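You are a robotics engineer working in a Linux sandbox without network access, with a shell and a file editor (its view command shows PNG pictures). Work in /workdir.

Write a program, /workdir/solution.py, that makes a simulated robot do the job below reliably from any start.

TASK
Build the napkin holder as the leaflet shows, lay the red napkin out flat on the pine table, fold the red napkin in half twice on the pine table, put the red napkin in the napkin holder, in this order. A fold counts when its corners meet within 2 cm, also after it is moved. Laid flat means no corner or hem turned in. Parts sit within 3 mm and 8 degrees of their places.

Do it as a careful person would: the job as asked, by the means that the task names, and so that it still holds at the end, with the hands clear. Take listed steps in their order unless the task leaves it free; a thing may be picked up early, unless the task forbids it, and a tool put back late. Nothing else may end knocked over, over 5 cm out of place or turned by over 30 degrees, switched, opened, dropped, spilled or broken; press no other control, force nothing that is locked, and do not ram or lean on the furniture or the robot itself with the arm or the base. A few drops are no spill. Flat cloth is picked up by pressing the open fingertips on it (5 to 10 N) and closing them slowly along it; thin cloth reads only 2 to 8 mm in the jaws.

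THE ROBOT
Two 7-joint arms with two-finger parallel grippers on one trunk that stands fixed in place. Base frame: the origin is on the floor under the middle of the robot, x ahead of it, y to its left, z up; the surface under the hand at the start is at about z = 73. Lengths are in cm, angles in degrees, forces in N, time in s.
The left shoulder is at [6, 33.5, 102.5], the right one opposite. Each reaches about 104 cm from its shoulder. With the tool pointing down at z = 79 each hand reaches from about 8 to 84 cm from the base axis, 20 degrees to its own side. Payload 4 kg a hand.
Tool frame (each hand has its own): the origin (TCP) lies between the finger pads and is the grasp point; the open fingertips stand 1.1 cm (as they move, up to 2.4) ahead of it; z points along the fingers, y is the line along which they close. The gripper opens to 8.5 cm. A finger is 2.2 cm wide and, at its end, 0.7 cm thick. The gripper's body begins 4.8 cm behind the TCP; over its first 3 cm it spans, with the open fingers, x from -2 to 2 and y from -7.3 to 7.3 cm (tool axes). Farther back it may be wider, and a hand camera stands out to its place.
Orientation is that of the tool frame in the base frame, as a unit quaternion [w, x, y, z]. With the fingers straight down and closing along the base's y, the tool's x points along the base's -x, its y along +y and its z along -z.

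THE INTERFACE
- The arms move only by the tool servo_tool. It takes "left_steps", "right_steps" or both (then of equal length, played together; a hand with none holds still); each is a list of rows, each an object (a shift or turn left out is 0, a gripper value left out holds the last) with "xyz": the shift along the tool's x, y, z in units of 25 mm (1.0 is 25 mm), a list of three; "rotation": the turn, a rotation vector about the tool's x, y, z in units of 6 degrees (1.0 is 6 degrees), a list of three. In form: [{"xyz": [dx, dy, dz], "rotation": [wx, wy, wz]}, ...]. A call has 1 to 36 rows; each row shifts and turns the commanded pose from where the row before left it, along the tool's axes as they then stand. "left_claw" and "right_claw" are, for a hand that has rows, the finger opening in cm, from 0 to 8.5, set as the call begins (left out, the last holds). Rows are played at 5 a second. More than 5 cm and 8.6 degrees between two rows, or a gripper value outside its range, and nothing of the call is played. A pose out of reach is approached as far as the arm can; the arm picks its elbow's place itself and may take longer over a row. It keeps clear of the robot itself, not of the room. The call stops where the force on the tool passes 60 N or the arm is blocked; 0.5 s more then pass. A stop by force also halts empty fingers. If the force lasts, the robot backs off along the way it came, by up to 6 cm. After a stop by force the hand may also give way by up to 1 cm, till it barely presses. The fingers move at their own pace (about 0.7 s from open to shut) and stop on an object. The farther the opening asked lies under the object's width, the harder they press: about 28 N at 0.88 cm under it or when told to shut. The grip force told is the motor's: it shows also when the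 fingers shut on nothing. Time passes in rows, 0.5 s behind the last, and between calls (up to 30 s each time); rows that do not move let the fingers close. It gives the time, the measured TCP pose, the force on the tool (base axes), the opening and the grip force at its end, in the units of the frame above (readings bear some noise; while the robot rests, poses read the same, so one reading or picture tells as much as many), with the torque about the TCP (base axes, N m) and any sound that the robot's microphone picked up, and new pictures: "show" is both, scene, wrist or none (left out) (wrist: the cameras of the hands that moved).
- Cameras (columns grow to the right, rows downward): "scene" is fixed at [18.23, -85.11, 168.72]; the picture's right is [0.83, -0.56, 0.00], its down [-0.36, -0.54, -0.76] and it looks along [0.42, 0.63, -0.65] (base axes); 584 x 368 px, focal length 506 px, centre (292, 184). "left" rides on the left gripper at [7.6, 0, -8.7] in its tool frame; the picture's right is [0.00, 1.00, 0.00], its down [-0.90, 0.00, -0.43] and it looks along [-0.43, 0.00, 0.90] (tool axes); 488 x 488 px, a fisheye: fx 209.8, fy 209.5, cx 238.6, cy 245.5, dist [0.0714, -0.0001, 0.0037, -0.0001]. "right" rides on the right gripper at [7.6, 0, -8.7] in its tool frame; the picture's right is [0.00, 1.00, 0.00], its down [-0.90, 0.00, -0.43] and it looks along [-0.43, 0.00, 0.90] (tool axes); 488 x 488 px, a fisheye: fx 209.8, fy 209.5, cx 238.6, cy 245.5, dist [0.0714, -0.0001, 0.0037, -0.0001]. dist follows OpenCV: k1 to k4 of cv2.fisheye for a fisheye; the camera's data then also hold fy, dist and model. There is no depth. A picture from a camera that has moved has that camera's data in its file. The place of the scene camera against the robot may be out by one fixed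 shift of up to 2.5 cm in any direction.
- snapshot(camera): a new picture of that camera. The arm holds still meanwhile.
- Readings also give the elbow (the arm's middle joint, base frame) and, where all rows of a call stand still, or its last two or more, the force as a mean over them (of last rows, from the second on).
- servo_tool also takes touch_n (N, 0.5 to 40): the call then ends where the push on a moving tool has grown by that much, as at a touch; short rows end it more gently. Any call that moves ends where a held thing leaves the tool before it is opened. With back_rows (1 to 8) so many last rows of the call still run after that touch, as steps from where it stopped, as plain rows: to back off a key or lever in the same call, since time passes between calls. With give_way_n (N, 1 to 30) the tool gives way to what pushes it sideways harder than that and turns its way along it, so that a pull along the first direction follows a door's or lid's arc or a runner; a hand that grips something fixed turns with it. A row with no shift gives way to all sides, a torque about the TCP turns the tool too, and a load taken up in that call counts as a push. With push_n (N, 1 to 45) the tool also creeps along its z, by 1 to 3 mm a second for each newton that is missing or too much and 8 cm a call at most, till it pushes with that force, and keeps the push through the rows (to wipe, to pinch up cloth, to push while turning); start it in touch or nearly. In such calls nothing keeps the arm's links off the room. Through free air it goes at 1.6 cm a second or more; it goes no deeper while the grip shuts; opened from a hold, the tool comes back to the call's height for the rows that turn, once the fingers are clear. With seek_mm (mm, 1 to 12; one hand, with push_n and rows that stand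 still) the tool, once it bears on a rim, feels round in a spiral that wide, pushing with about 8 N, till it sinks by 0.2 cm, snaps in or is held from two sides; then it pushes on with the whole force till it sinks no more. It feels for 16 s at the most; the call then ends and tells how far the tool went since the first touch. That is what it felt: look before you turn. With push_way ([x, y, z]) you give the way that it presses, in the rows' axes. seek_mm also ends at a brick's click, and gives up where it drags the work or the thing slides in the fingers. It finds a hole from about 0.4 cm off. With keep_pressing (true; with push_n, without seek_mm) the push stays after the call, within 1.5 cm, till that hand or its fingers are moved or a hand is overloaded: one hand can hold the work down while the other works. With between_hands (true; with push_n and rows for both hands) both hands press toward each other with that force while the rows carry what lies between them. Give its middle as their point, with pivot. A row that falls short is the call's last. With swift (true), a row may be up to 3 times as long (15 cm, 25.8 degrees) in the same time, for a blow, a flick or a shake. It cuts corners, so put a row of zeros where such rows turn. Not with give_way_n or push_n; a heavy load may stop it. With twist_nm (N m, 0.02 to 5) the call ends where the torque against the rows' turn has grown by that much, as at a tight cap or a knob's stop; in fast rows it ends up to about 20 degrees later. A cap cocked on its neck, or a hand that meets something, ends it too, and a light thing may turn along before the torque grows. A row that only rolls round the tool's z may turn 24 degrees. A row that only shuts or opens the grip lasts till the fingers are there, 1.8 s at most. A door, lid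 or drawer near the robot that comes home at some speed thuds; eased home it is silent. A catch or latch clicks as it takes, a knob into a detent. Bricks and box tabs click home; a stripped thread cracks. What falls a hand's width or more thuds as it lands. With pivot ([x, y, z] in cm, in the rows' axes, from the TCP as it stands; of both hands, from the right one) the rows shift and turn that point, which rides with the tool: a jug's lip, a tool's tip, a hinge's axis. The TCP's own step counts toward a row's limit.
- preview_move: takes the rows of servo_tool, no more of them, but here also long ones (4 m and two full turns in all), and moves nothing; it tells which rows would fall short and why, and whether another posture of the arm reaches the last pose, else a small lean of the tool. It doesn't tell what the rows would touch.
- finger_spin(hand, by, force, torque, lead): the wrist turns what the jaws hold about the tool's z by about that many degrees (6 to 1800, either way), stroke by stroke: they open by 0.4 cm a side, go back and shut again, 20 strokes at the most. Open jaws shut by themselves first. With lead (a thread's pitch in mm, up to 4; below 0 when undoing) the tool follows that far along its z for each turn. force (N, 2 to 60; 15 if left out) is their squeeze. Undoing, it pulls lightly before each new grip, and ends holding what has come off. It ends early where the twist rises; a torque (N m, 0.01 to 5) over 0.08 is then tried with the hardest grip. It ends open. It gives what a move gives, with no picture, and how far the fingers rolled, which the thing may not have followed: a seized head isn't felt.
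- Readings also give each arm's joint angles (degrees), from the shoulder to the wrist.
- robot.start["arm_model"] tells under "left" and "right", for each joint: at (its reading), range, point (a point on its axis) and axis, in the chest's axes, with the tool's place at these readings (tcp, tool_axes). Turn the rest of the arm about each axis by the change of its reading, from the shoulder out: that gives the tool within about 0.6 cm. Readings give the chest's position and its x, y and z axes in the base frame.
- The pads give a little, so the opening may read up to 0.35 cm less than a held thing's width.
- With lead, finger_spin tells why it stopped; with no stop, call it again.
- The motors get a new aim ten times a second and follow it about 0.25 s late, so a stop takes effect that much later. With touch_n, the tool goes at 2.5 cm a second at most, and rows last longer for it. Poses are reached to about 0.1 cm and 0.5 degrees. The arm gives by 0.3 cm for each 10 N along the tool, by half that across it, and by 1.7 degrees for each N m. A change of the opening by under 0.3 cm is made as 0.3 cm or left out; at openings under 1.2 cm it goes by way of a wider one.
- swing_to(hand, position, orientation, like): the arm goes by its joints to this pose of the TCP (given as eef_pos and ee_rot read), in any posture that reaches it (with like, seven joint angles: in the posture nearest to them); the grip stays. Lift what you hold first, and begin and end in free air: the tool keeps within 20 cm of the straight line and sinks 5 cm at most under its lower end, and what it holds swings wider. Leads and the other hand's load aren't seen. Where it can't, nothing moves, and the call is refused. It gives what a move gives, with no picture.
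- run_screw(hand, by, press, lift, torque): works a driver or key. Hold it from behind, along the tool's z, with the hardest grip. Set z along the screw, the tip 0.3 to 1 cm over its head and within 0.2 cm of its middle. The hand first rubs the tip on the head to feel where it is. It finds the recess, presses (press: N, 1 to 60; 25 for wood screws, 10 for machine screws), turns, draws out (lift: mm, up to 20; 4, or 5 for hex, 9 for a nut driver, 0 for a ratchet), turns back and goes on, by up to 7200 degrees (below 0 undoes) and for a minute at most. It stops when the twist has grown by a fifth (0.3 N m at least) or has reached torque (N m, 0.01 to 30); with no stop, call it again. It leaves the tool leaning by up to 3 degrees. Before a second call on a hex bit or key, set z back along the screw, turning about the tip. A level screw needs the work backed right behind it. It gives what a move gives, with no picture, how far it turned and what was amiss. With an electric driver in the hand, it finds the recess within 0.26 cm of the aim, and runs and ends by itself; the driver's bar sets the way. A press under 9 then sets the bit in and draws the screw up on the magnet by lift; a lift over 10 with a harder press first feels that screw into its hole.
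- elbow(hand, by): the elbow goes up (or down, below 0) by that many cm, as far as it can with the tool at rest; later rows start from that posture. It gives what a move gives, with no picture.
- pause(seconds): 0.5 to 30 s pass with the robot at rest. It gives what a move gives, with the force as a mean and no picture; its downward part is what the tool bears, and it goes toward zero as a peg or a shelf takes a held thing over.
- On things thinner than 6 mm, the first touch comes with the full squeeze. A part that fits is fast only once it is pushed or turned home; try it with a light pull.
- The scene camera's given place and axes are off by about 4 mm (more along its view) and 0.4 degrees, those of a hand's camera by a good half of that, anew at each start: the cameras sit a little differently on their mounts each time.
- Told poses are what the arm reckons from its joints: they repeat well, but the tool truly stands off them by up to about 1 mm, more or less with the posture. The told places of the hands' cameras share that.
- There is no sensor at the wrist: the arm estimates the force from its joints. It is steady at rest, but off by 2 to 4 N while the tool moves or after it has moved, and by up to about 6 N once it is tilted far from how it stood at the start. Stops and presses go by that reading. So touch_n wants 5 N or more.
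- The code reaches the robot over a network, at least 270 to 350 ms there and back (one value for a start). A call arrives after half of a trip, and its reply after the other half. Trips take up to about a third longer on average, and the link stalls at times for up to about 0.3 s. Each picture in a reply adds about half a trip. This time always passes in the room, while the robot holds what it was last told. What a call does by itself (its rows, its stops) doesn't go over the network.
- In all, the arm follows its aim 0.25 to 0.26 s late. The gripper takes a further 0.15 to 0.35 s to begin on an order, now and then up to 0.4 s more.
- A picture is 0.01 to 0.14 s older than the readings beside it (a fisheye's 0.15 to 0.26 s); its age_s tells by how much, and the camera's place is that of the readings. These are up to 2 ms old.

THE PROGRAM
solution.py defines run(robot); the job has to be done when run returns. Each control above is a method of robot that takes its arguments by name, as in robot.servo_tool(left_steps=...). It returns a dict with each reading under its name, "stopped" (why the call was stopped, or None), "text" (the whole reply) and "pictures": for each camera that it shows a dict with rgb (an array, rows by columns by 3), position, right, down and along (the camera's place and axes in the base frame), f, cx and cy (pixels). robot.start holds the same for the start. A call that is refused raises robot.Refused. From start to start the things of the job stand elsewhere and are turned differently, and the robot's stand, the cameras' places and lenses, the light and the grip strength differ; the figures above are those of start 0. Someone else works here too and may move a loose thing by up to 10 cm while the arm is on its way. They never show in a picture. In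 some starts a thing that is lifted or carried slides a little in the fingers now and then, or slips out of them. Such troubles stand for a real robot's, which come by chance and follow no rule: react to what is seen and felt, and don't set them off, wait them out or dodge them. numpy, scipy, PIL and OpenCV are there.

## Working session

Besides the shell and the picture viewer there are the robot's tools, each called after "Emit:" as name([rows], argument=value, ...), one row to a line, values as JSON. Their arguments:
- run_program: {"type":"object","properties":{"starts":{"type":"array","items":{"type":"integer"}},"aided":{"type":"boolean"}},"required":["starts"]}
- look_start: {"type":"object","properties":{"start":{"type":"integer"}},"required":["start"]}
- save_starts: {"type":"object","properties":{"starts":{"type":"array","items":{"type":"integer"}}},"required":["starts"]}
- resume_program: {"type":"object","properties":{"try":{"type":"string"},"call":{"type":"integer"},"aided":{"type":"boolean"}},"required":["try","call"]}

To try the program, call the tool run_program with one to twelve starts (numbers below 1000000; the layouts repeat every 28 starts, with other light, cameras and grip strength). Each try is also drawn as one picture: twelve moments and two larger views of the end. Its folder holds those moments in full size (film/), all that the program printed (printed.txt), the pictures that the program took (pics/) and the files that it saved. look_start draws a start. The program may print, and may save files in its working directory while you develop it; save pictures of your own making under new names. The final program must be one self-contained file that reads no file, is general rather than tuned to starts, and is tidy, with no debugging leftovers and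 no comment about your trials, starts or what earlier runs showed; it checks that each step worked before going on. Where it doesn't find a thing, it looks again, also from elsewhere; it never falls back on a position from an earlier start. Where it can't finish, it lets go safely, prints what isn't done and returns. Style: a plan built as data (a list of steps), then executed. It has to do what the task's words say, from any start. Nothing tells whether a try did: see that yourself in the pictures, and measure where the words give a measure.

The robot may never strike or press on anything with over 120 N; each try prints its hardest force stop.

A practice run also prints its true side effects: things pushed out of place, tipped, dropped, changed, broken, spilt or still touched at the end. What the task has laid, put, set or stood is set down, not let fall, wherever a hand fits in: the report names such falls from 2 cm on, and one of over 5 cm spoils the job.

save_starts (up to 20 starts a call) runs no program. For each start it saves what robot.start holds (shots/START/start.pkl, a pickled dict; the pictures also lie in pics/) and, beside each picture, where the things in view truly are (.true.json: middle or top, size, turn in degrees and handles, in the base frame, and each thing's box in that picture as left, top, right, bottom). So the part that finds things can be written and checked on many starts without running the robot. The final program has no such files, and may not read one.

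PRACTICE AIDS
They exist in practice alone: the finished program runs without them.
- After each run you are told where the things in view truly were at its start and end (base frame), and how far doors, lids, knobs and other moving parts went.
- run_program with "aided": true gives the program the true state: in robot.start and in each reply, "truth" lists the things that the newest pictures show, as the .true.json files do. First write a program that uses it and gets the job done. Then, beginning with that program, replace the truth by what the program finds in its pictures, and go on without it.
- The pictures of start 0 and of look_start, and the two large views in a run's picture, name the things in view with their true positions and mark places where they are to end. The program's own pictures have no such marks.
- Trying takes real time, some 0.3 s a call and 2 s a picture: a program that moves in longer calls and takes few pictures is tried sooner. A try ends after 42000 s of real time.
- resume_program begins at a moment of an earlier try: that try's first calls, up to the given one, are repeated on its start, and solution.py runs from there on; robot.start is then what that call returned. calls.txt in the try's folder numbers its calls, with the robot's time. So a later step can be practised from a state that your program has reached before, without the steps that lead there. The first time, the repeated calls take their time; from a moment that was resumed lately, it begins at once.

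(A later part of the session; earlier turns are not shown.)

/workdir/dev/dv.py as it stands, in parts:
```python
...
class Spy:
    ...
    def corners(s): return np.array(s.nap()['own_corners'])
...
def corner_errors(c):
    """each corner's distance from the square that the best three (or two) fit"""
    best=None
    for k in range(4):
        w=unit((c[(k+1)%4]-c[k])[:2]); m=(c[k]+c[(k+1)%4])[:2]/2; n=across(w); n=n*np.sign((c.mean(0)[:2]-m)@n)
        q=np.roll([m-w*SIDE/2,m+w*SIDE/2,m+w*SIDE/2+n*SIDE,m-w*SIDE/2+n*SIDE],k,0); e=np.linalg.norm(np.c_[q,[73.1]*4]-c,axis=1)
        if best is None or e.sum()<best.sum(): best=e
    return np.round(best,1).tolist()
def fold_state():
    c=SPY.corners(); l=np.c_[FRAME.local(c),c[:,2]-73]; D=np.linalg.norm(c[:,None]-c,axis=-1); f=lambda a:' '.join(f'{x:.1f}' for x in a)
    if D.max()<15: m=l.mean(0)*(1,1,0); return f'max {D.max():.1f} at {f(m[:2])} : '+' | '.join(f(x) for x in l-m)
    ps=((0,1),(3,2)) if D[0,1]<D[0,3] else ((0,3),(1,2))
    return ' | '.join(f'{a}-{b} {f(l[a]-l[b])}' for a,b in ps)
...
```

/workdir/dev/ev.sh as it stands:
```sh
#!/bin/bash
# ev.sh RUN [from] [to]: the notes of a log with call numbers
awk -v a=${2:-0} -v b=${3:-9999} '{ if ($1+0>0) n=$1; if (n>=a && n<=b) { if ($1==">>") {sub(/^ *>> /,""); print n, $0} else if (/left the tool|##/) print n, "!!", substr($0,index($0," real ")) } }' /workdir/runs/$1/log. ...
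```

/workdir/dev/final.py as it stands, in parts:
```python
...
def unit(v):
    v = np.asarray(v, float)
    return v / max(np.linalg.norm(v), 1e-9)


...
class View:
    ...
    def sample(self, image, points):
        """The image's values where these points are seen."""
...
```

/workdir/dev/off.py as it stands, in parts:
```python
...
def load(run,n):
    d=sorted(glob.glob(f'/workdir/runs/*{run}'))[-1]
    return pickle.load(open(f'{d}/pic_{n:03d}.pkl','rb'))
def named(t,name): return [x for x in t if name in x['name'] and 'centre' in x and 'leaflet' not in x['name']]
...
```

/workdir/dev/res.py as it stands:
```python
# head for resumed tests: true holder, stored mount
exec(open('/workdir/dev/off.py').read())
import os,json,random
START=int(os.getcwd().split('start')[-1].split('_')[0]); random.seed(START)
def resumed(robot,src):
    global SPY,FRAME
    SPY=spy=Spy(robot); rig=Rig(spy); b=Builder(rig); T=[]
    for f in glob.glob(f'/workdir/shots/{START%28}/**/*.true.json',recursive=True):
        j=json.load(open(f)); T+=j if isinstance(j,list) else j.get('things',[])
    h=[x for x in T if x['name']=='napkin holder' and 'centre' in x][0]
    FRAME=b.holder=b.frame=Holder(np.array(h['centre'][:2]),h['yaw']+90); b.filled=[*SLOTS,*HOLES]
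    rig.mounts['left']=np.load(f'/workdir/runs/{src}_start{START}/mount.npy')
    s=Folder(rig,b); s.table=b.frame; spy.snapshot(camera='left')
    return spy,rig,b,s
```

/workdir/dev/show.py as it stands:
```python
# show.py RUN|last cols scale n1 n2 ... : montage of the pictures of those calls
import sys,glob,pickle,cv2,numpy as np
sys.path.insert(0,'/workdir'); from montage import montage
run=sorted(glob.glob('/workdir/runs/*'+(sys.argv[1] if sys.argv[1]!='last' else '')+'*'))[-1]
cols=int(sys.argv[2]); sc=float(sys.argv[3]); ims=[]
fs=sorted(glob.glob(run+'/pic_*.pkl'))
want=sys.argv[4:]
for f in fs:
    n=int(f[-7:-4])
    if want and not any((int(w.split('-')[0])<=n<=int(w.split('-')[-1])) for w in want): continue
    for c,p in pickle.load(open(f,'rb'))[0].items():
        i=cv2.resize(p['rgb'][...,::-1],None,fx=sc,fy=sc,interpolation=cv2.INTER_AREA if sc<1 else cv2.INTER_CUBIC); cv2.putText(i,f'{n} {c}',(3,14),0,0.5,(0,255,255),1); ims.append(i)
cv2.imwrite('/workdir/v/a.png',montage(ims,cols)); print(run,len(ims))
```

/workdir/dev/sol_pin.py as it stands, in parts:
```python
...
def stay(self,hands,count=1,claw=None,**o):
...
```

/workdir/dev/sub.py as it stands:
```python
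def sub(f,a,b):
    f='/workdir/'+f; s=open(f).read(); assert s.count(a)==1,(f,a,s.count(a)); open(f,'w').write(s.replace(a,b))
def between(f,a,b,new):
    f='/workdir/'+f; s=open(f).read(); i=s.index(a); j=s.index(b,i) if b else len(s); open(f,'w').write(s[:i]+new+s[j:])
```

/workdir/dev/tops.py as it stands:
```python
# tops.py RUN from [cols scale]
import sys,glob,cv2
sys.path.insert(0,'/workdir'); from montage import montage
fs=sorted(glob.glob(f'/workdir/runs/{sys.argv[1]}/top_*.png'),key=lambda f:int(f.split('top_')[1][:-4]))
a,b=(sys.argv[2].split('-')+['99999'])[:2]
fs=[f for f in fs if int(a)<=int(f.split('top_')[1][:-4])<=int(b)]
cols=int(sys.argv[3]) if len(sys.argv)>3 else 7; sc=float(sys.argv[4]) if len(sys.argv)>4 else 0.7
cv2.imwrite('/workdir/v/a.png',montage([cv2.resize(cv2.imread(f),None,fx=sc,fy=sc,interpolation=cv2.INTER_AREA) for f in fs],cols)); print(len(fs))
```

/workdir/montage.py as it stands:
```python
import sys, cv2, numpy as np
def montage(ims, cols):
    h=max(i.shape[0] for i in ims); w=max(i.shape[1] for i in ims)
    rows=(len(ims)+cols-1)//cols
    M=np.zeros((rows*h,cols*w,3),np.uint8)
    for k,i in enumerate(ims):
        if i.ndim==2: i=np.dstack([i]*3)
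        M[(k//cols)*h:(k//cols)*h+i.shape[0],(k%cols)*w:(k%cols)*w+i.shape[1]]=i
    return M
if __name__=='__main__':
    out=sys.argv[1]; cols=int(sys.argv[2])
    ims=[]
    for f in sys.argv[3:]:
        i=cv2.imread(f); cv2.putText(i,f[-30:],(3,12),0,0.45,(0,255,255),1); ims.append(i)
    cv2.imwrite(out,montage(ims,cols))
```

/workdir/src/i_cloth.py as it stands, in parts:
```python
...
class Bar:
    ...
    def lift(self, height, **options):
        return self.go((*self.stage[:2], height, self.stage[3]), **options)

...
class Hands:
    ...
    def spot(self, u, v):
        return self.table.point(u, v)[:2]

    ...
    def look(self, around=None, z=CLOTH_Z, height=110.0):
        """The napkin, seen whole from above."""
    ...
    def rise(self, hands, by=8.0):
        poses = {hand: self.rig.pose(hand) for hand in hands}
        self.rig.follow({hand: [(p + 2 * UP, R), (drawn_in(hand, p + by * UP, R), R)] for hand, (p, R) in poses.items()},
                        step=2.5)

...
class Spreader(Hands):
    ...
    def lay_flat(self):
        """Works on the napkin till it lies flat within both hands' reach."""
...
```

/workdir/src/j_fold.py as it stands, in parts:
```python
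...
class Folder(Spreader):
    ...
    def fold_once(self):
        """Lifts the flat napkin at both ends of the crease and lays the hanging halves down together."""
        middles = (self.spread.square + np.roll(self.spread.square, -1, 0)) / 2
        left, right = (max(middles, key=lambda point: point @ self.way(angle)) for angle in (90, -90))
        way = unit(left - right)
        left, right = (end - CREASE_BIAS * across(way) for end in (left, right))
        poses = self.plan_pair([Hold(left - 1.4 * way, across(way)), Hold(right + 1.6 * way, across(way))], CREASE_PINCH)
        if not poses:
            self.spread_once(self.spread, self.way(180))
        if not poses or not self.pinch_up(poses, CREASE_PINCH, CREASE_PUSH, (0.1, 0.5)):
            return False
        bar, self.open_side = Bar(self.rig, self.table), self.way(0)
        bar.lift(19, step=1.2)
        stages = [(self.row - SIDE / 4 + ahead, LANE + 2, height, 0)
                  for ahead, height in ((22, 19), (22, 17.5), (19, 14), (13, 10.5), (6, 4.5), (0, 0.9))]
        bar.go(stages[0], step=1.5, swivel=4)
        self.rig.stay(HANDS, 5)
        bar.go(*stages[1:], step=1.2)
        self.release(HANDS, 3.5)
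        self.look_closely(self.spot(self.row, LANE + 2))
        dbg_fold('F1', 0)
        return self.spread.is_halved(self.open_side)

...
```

View /workdir/v/b.png

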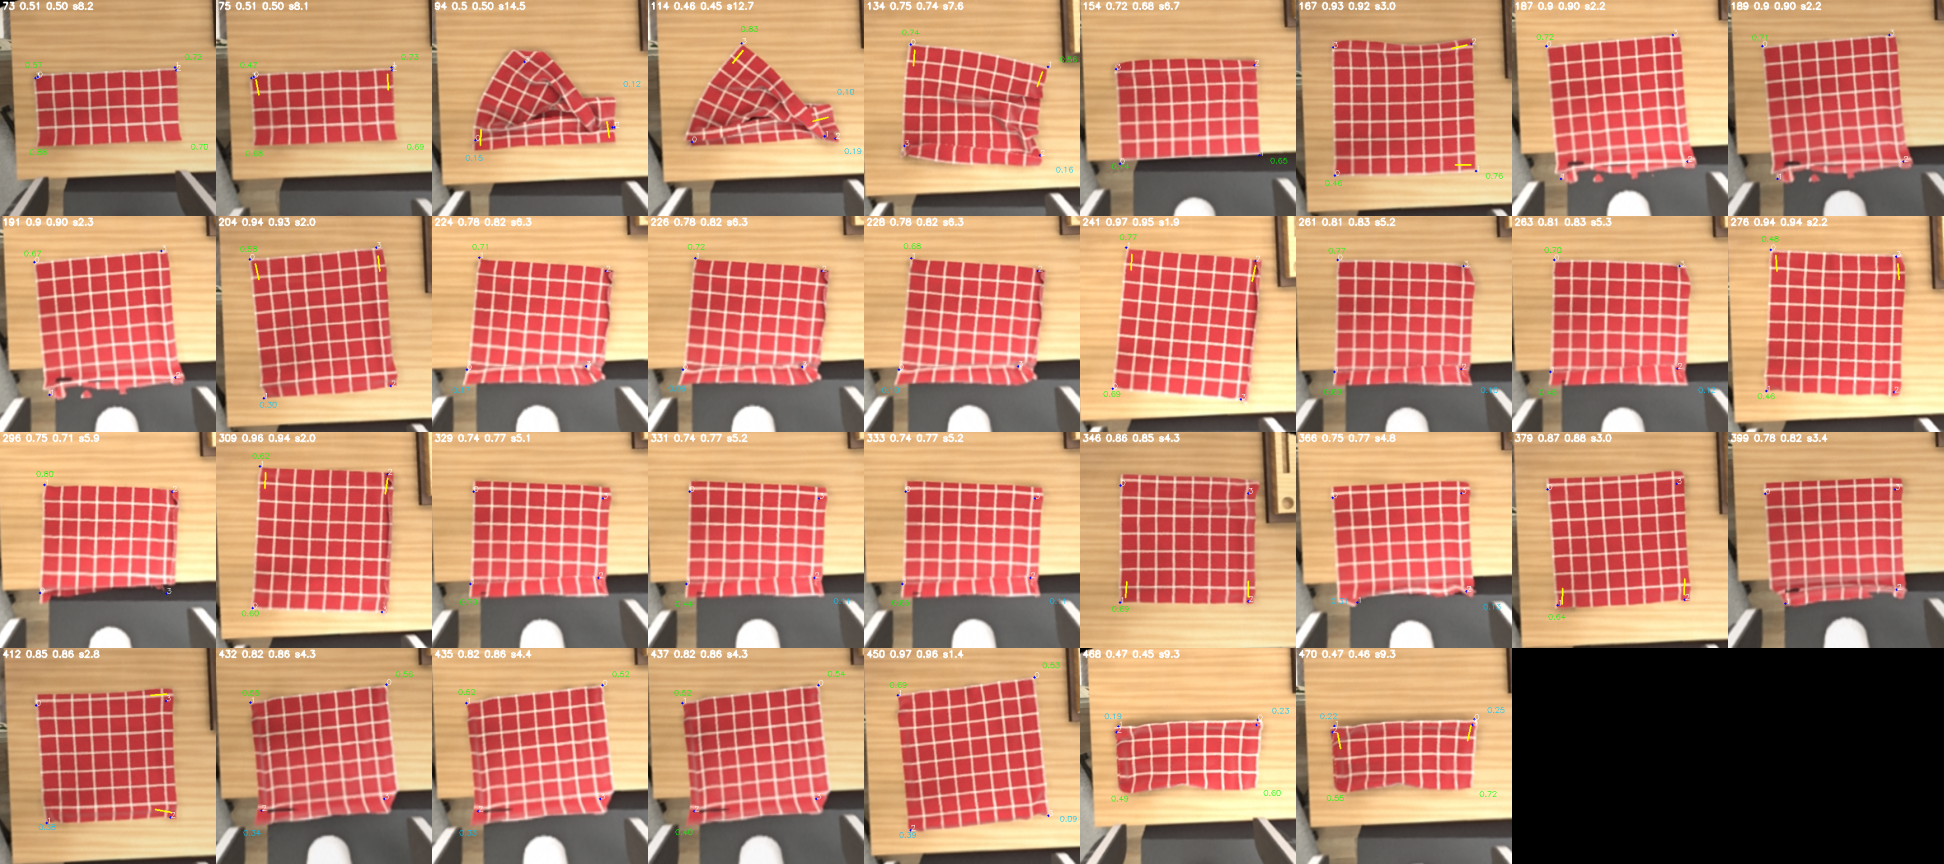

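View /workdir/v/a.png

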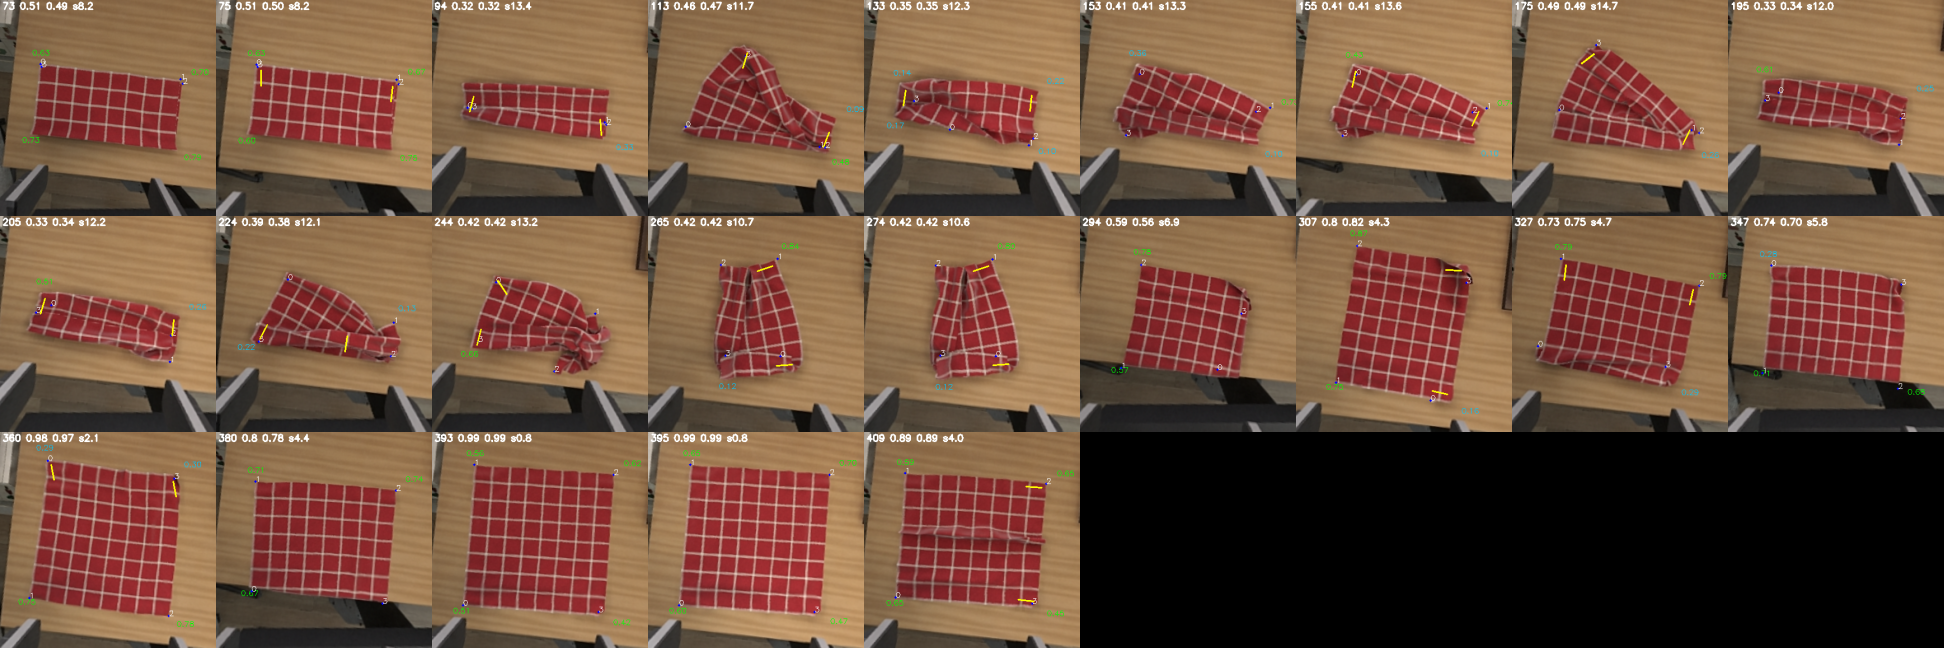

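```bash
cd /workdir && python dev/show.py 064_start1011 4 0.9 3-11
```

```text
/workdir/runs/064_start1011 5
```

View /workdir/v/a.png

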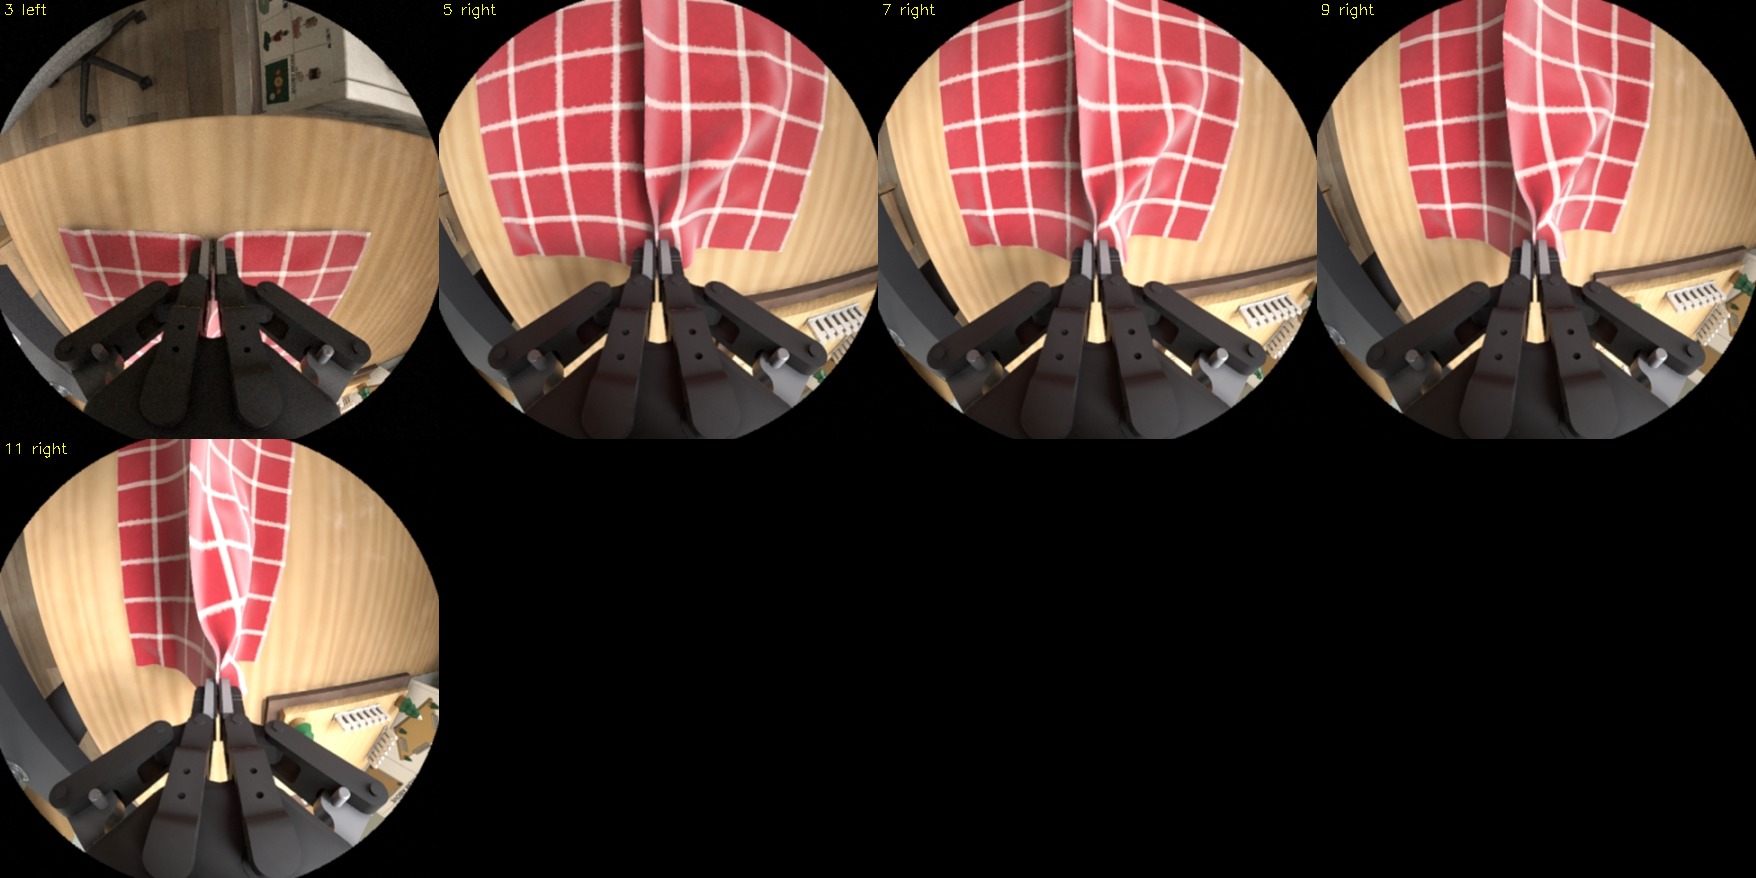

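```bash
cd /workdir && sed -n 1,95p src/c_view.py; grep -n "mounts" src/*.py
```

```text
# ---------------------------------------------------------------- pictures

def disc(radius):
    return cv2.getStructuringElement(cv2.MORPH_ELLIPSE, (2 * radius + 1,) * 2)


def told_pose(picture):
    left, _, right = np.linalg.svd(np.column_stack([picture[key] for key in ("right", "down", "along")]))
    return np.asarray(picture["position"], float), left @ right


class View:
    """A hand camera's picture. `mount` corrects the camera's told place (cm) and axes (degrees)."""

    def __init__(self, picture, tool, opening, mount):
        self.picture, self.tool, self.opening = picture, tool, opening
        self.rgb = np.asarray(picture["rgb"], np.float32)
        self.focal = np.array([picture["f"], picture["fy"]])
        self.centre = np.array([picture["cx"], picture["cy"]])
        self.distortion = np.asarray(picture["dist"], float)
        self.set_mount(mount)

    @cached_property
    def shade(self):
        return np.log(self.rgb.mean(-1) + 20)

    @cached_property
    def clear(self):
        """1 where the picture shows the room, 0 where it shows the gripper or the lens's dark rim."""
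        p, R = self.tool
        pixels = np.stack(np.indices(self.rgb.shape[:2])[::-1], -1)[::2, ::2]
        origin, rays = (self.origin - p) @ R, self.rays(pixels) @ R
        clear = np.linalg.norm(pixels - self.centre, axis=-1) < 1.15 * self.focal[0]
        for x in (1.4, 0.0, -1.1):
            crossings = origin + rays * ((x - origin[0]) / np.minimum(rays[..., :1], -1e-3))
            clear &= gripper_gaps(crossings, gripper_boxes(self.opening)) > 0.3
        return cv2.resize(clear.astype(np.float32), self.rgb.shape[1::-1])

    @cached_property
    def logs(self):
        return np.log(cv2.GaussianBlur(self.rgb, (0, 0), 0.7) + 8).transpose(2, 0, 1)

    @cached_property
    def redness(self):
        """About 1 on the red cloth, about 0 on wood and on white."""
        red, green, blue = np.log(self.rgb + 8).transpose(2, 0, 1)
        return cv2.GaussianBlur(red - 2 * green + blue, (0, 0), 0.6)

    @cached_property
    def any_green(self):
        red, green, blue = self.logs
        tint = green - 0.75 * red - 0.25 * blue - 0.1 * np.maximum(green - 4.4, -0.7)
        return np.clip((tint - 0.04) / 0.14, 0, 1) * (self.clear > 0.5)

    @cached_property
    def green(self):
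        """How green each pixel is, leaving out patches too large to be trees."""
        count, labels, boxes, middles = cv2.connectedComponentsWithStats(np.uint8(self.any_green > 0.3))
        scale = np.linalg.norm(self.on_level(middles, TABLE_Z + 3) - self.origin, axis=1) / self.focal[0]
        cloth = (boxes[:, cv2.CC_STAT_AREA] * scale ** 2 > 45) & (np.arange(count) > 0)
        return self.any_green * (1 - cv2.dilate(np.uint8(cloth[labels]), disc(4)))

    @cached_property
    def true_red(self):
        """The red channel's logarithm, with overexposed wood made as red as the rest of the wood."""
        red, green, blue = self.logs
        seen, yellow = self.clear > 0.5, np.clip((green - blue - 0.04) / 0.05, 0, 1)
        tops = (np.clip((c - max(np.percentile(c[seen], 99.5), 5.4) + 0.055) / 0.03, 0, 1) for c in (red, green))
        full_red, full_green = (cv2.dilate(np.float32(top), disc(1)) * yellow for top in tops)
        wood = seen & (full_red == 0) & (red > 4.6) & (red - blue > 0.2)
        green = green + full_green * np.maximum(blue + np.median(np.r_[(green - blue)[wood], 0.28]) - green, 0)
        return red + full_red * np.maximum(green + np.median(np.r_[(red - green)[wood], 0.2]) - red, 0)

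    @cached_property
    def white(self):
        """How far each pixel stands out, in blue against red, from the wood and the board round it."""
        red, blue, seen = self.true_red, self.logs[2], self.clear > 0.5
        tint = np.float32(blue - red + 0.15 * np.minimum(red, np.percentile(red[seen], 40)))
        usable = (cv2.dilate(self.any_green, disc(1)) < 0.6) & seen
        smooth = cv2.GaussianBlur(tint, (0, 0), 1.5)
        crest = cv2.dilate(np.where(usable, smooth, np.float32(-9)), disc(7))
        ground = np.where(usable, cv2.erode(crest, disc(7)), np.float32(9))
        ground = cv2.dilate(cv2.erode(ground, disc(30)), disc(30))
        return np.clip((tint - ground - 0.03) / np.clip(crest - ground - 0.05, 0.13, 0.18), 0, 1) * usable

    def set_mount(self, mount):
        self.mount = mount
        origin, axes = told_pose(self.picture)
        self.origin, self.axes = origin + axes @ mount[:3], axes @ rotation(mount[3:])

    def project(self, points):
        local = (np.asarray(points, float) - self.origin) @ self.axes
        radius = np.maximum(np.hypot(local[..., 0], local[..., 1]), 1e-9)
src/b_rig.py:16:        self.mounts = {hand: np.zeros(6) for hand in HANDS}
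src/b_rig.py:158:        return View(picture, (origin - R @ self.cameras[hand][0], R), self.opening(hand), self.mounts[hand])
src/g_build.py:56:        calibrate, side = not self.rig.mounts[hand].any(), 1 if hand == "left" else -1
src/g_build.py:68:                self.rig.mounts[hand] = first.mount
```

```bash
cd /workdir && cat > dev/z.py <<'E'
exec(open('/workdir/dev/off.py').read())
C=lambda r,n:np.array(named(load(r,n)[1],'red napkin')[0]['own_corners'])
c0=C('051_start1011',282); print(c0.tolist())
for n in (3,5): print(np.round(C('064_start1011',n)-c0,1).tolist())
E
python dev/z.py; head -3 runs/064_start1011/calls.txt; grep -c . runs/064_start1011/calls.txt; ls runs/064_start1011 | head -30 | tr '\n' ' '; python - <<'E'
import pickle,cv2,numpy as np
ims=[]
for r,n,c in (('051_start1011',282,'left'),('051_start1011',285,'left'),('064_start1011',5,'right'),('064_start1011',17,'right')):
    p=pickle.load(open(f'/workdir/runs/{r}/pic_{n:03d}.pkl','rb'))[0][c]['rgb'][...,::-1]
    ims.append(cv2.resize(p[90:340,120:370] if n!=285 else p,(488,488),interpolation=cv2.INTER_CUBIC))
cv2.imwrite('/workdir/v/a.png',np.hstack(ims))
E
```

```text
[[71.4, 46.5, 73.2], [65.6, 16.3, 73.1], [34.7, 21.6, 73.5], [40.5, 52.6, 73.1]]
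[[-1.9, 0.2, 0.0], [-2.9, -0.1, 0.0], [1.8, -0.6, 0.0], [2.0, -0.4, 0.0]]
[[-2.0, 0.0, 0.0], [-3.6, -0.2, 0.0], [1.9, -0.8, -0.1], [2.0, -0.6, 0.0]]
1 0.2 s snapshot
2 5.9 s servo_tool
3 11.1 s servo_tool
308
calls.txt film film.png log.txt pic_001.pkl pic_002.pkl pic_003.pkl pic_005.pkl pic_007.pkl pic_009.pkl pic_011.pkl pic_013.pkl pic_015.pkl pic_017.pkl pics printed.txt solution.py 
```

View /workdir/v/a.png

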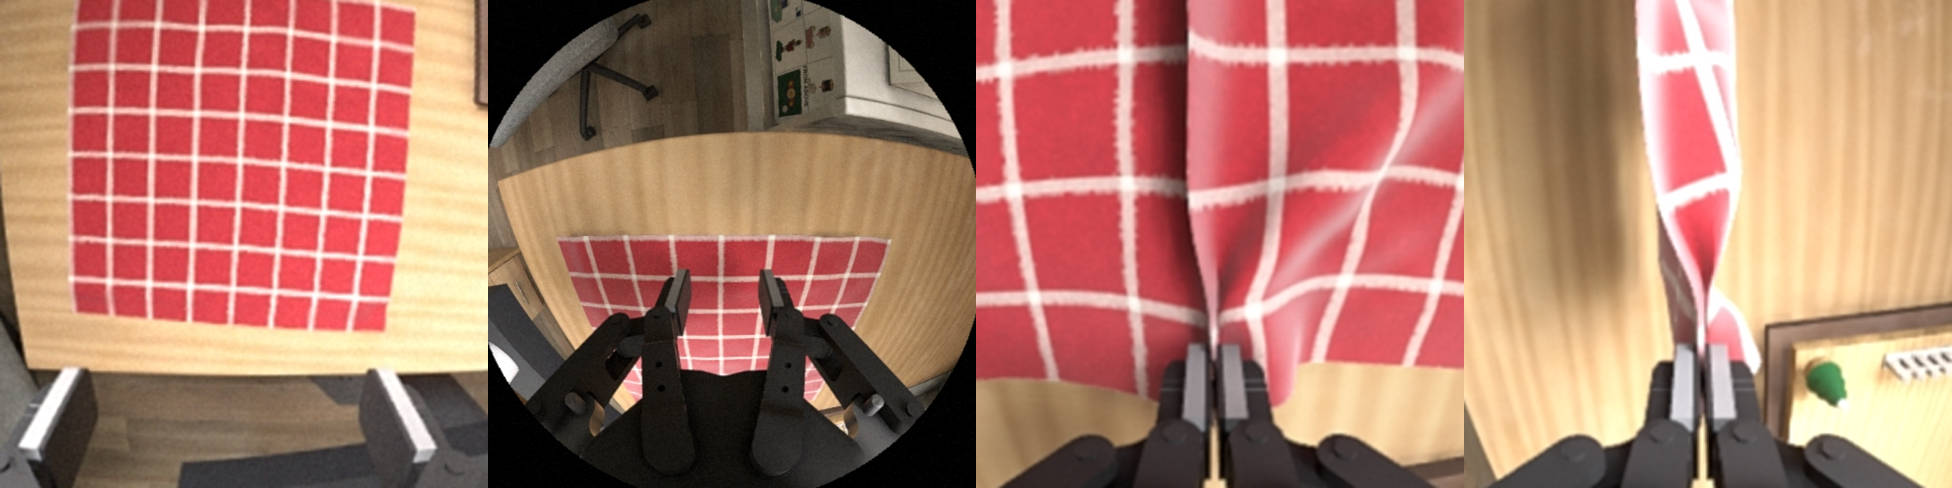

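```bash
cd /workdir && cat runs/064_start1011/solution.py | head -8; cat > dev/z.py <<'E'
exec(open('dev/sub.py').read())
f='src/j_fold.py'
sub(f,'''        bar, self.open_side = Bar(self.rig, self.table), self.way(0)
        bar.lift(19, step=1.2)
''','''        return self.lay_halved(Bar(self.rig, self.table))

    def lopsidedness(self, hand, tip, inward):
        """How much farther one half of the napkin reaches out on the table than the other, from the hand at its crease."""
        view, outs = self.rig.view(hand), np.arange(-17, 17, 0.1)
        points = at(tip, CLOTH_Z) + outs[:, None, None] * np.cross(UP, inward) + np.arange(0, 3, 0.25)[:, None] * inward
        red = (view.sample(view.redness, points) > 0.3) & (view.sample(view.clear, points) > 0.9)
        outs = outs[red.mean(1) > 0.4]
        dbg('tent', hand, np.round([outs.min(initial=0), outs.max(initial=0), outs.min(initial=0) + outs.max(initial=0)], 1))
        return abs(outs.min(initial=0) + outs.max(initial=0))

    def let_out(self, bar):
        """Sets the pinched crease down and spreads it with the opening fingers."""
        bar.lift(0.4, step=0.6)
        for opening in (None, 3.0, 5.0, 6.5):
            self.rig.stay(HANDS, 4, claw=opening, push_n=6.0)
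        self.rise(HANDS)

    def lay_halved(self, bar):
        bar.lift(3, step=1.2)
        tips = bar.tips()
        if max(self.lopsidedness(hand, tip, unit(other - tip)) for hand, tip, other in zip(HANDS, tips, tips[::-1])) > 1.2:
            self.let_out(bar)
            return False
        self.open_side = self.way(0)
        bar.lift(19, step=1.2)
''')
E
python dev/z.py; cat > solution.py <<'E'
exec(open('/workdir/dev/res.py').read())
def run(robot):
    spy,rig,b,s=resumed(robot,'051')
    print(s.lay_halved(Bar(rig,s.table)))
    sp=s.look(s.spot(*WORK_MIDDLE)); print(sp.is_flat,corner_errors(spy.corners()),spy.nap()['top_z'])
    print(s.fold_once(),fold_state())
E
```

```text
exec(open('/workdir/dev/res.py').read())
def run(robot):
    spy,rig,b,s=resumed(robot,'051' if START>1000 else '046')
    def shot(t):
        spy.snapshot(camera='right'); dbg_fold(t,0)
    bar=Bar(rig,s.table); w=bar.width; u,v,h,a=bar.stage
    for h in (2,4,6,9,12,15,19):
        bar.lift(h,step=1.2); shot(f'h{h}')
```

Emit:
resume_program(try="051_start1011", call=291, aided=true)

```text
start 1011: the program ran to its end; ended at 634 s after 35 calls; force stops 0; side effects: none; picture: runs/067_start1011/film.png
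truly, at the start (base frame, cm): napkin holder middle [69.4, -4.7, 75.0], turned -98.0 degrees; long picket fence middle [78.8, -29.0, 76.3], turned -98.0 degrees; long picket fence middle [63.1, -23.9, 76.3], turned 77.0 degrees; long picket fence middle [70.6, -28.5, 76.3], turned -131.0 degrees; turned green tree middle [68.4, -38.9, 76.2], turned 139.0 degrees; turned green tree middle [61.0, -41.4, 74.3], turned -166.0 degrees; turned green tree middle [46.5, -25.2, 76.2], turned 42.0 degrees; turned green tree middle [51.6, -11.6, 76.2], turned 23.0 degrees; red napkin middle [79.8, 27.4, 74.6], its own corners [[85.2, 32.0, 73.1], [86.3, 22.6, 73.2], [80.0, 18.2, 73.1], [71.8, 37.9, 73.1]], 33% lying open; pine table top [63.5, -25.4, 73.0], turned -98.0 degrees; napkin holder top [69.4, -4.7, 75.8], turned -98.0 degrees
truly, at the end (base frame, cm): napkin holder middle [69.2, -5.4, 75.0], turned -99.0 degrees; long picket fence middle [67.5, -16.5, 77.1], turned 171.0 degrees; long picket fence middle [70.9, 5.7, 77.1], turned -9.0 degrees; long picket fence middle [80.3, -7.2, 77.1], turned -99.0 degrees; turned green tree middle [78.5, -18.2, 78.2], turned 62.0 degrees; turned green tree middle [59.9, 7.4, 78.2], turned -110.0 degrees; turned green tree middle [56.4, -14.8, 78.2], turned 59.0 degrees; turned green tree middle [82.0, 3.9, 78.2], turned 42.0 degrees; red napkin middle [53.3, 33.5, 73.2], its own corners [[71.4, 44.8, 73.2], [63.4, 15.5, 73.1], [35.5, 21.3, 73.4], [42.4, 52.3, 73.1]], 93% lying open; pine table top [63.5, -25.4, 73.0], turned -98.0 degrees; napkin holder top [69.2, -5.4, 75.8], turned -99.0 degrees; brown project board middle [68.3, -12.9, 73.6], turned -98.0 degrees; carton leaflet middle [82.9, 79.3, 86.3], turned -98.0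 degrees
False
False [0.4, 1.7, 1.5, 0.4] 74.4
False 0-3 29.8 -3.4 0.1 | 1-2 28.4 -1.9 -0.3
```

```bash
cd /workdir; bash dev/ev.sh 067_start1011; python dev/show.py 067_start1011 4 0.8 3-99
```

```text
5 tent left [-13.5  13.2  -0.3]
6 tent right [-11.7  13.6   1.9]
15 look 15 0.94 top 74.4 err [0.4, 1.7, 1.5, 0.4] box [28.3 29.9 30.4 31.3] [0.7 0.6 0.7 0.4] short 2.7
17 look 17 0.94 top 74.4 err [0.4, 1.7, 1.5, 0.4] box [28.3 29.9 30.4 31.3] [0.4 0.6 0.7 0.4] short 2.7
20 lies 509 1.0
26 pinched [0.2, 0.2]
28 tent left [-12.2  13.1   0.9]
29 tent right [-11.8  13.2   1.4]
/workdir/runs/067_start1011 8
```

View /workdir/v/a.png

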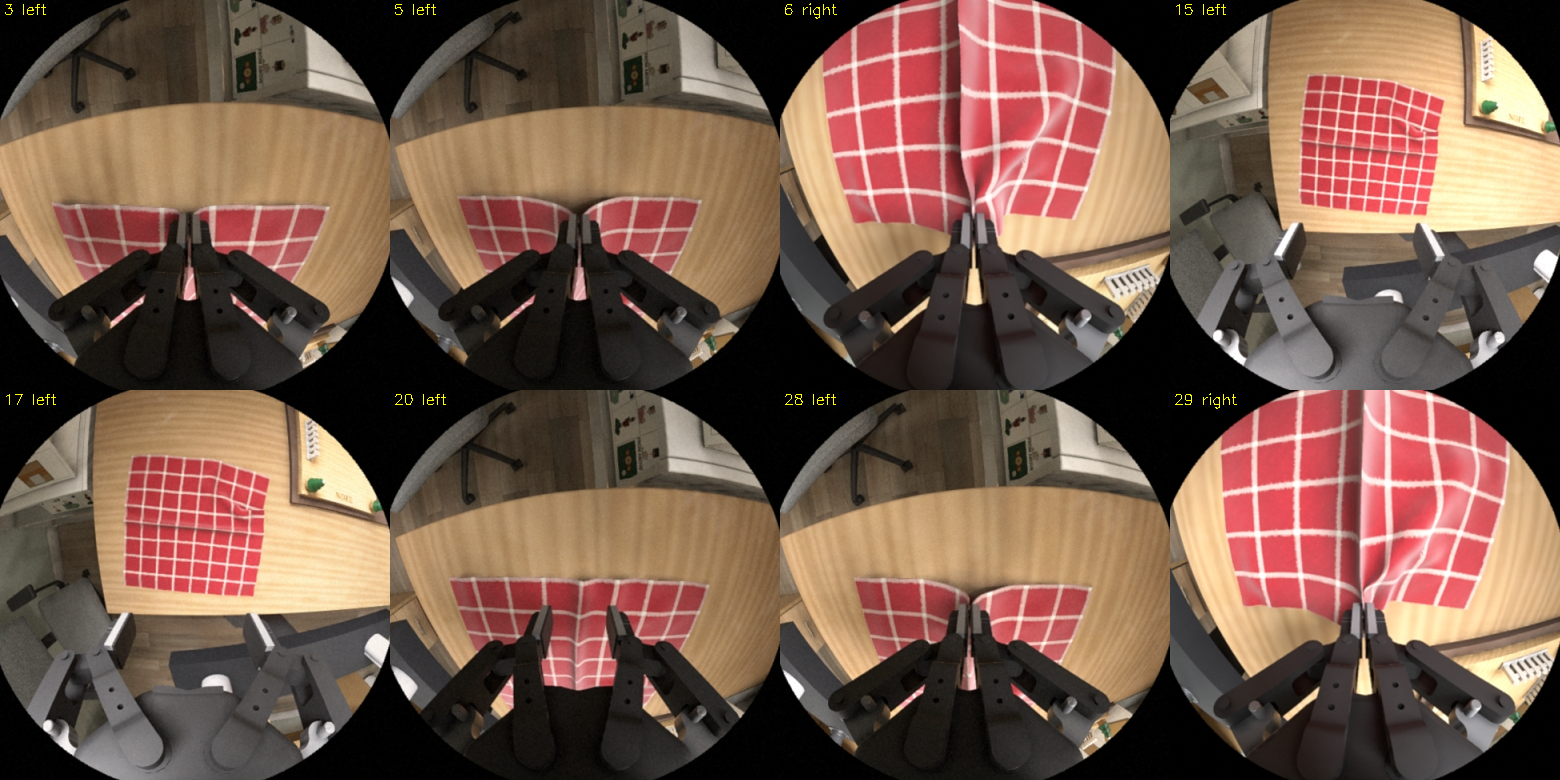

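```bash
cd /workdir && cat > solution.py <<'E'
exec(open('/workdir/dev/res.py').read())
def run(robot):
    spy,rig,b,s=resumed(robot,'051')
    print(s.lay_halved(Bar(rig,s.table)))
    s.look(s.spot(*WORK_MIDDLE))
    print(s.lay_flat(),corner_errors(spy.corners()),spy.nap()['top_z'],rig.reading['clock'])
    print(s.fold_once(),fold_state())
E
```

```text
(no output)
```

Emit:
resume_program(try="051_start1011", call=291, aided=true)

```text
start 1011: the program ran to its end; ended at 733 s after 71 calls; force stops 0; side effects: none; picture: runs/068_start1011/film.png
truly, at the start (base frame, cm): napkin holder middle [69.4, -4.7, 75.0], turned -98.0 degrees; long picket fence middle [78.8, -29.0, 76.3], turned -98.0 degrees; long picket fence middle [63.1, -23.9, 76.3], turned 77.0 degrees; long picket fence middle [70.6, -28.5, 76.3], turned -131.0 degrees; turned green tree middle [68.4, -38.9, 76.2], turned 139.0 degrees; turned green tree middle [61.0, -41.4, 74.3], turned -166.0 degrees; turned green tree middle [46.5, -25.2, 76.2], turned 42.0 degrees; turned green tree middle [51.6, -11.6, 76.2], turned 23.0 degrees; red napkin middle [79.8, 27.4, 74.6], its own corners [[85.2, 32.0, 73.1], [86.3, 22.6, 73.2], [80.0, 18.2, 73.1], [71.8, 37.9, 73.1]], 33% lying open; pine table top [63.5, -25.4, 73.0], turned -98.0 degrees; napkin holder top [69.4, -4.7, 75.8], turned -98.0 degrees
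truly, at the end (base frame, cm): napkin holder middle [69.2, -5.4, 75.0], turned -99.0 degrees; long picket fence middle [67.5, -16.5, 77.1], turned 171.0 degrees; long picket fence middle [70.9, 5.7, 77.1], turned -9.0 degrees; long picket fence middle [80.3, -7.2, 77.1], turned -99.0 degrees; turned green tree middle [78.5, -18.2, 78.2], turned 62.0 degrees; turned green tree middle [59.9, 7.4, 78.2], turned -110.0 degrees; turned green tree middle [56.4, -14.8, 78.2], turned 59.0 degrees; turned green tree middle [82.0, 3.9, 78.2], turned 42.0 degrees; red napkin middle [45.0, 36.6, 73.3], its own corners [[47.6, 19.6, 73.6], [50.0, 20.2, 73.1], [54.9, 51.3, 73.2], [55.5, 50.0, 73.6]], 50% lying open; pine table top [63.5, -25.4, 73.0], turned -98.0 degrees; napkin holder top [69.2, -5.4, 75.8], turned -99.0 degrees; brown project board middle [68.3, -12.9, 73.6], turned -98.0 degrees
False
True [0.2, 0.1, 0.3, 0.3] 73.5 680.4
False 0-1 -2.3 -0.9 0.5 | 3-2 0.8 -1.2 0.4
```

```bash
cd /workdir; r=$(ls runs | tail -1); bash dev/ev.sh $r; python dev/tops.py $r 0 6 0.8
```

```text
5 tent left [-13.5  13.2  -0.3]
6 tent right [-11.7  13.6   1.9]
15 look 15 0.94 top 74.4 err [0.2, 1.6, 2.0, 0.2] box [27.8 29.7 30.9 31.3] [0.4 0.6 0.7 0.4] short 2.8
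17 look 17 0.94 top 74.4 err [0.2, 1.6, 2.0, 0.2] box [28.  29.9 31.  31.4] [0.5 0.6 0.8 0.5] short 2.7
20 lies 497 0.98
26 pinched [0.23, 0.2]
31 band 1.0 0.98 29.0
37 look 37 0.89 top 73.6 err [0.1, 5.2, 5.1, 0.2] box [26.7 30.9 26.9 30.4] [0.3 0.4 0.3 0.3] short 4.1
40 lies 357 0.99
50 look 50 0.99 top 73.5 err [0.2, 0.1, 0.3, 0.3] box [30.9 31.  31.1 30.7] [0.4 0.3 0.3 0.3] short 0.7
53 lies 538 0.99
59 pinched [0.16, 0.2]
61 tent left [-13.6  13.4  -0.2]
62 tent right [-12.5  13.5   1. ]
71 look 71 0.5 top 75.5 err [28.9, 0.1, 0.2, 32.0] box [15.3 32.1 15.4 30.5] [1.3 1.3 0.5 0.4] short 10.4
71 F1 71 0-1 -2.3 -0.9 0.5 | 3-2 0.8 -1.2 0.4 top 75.5 w [8.52, 3.48]
5
```

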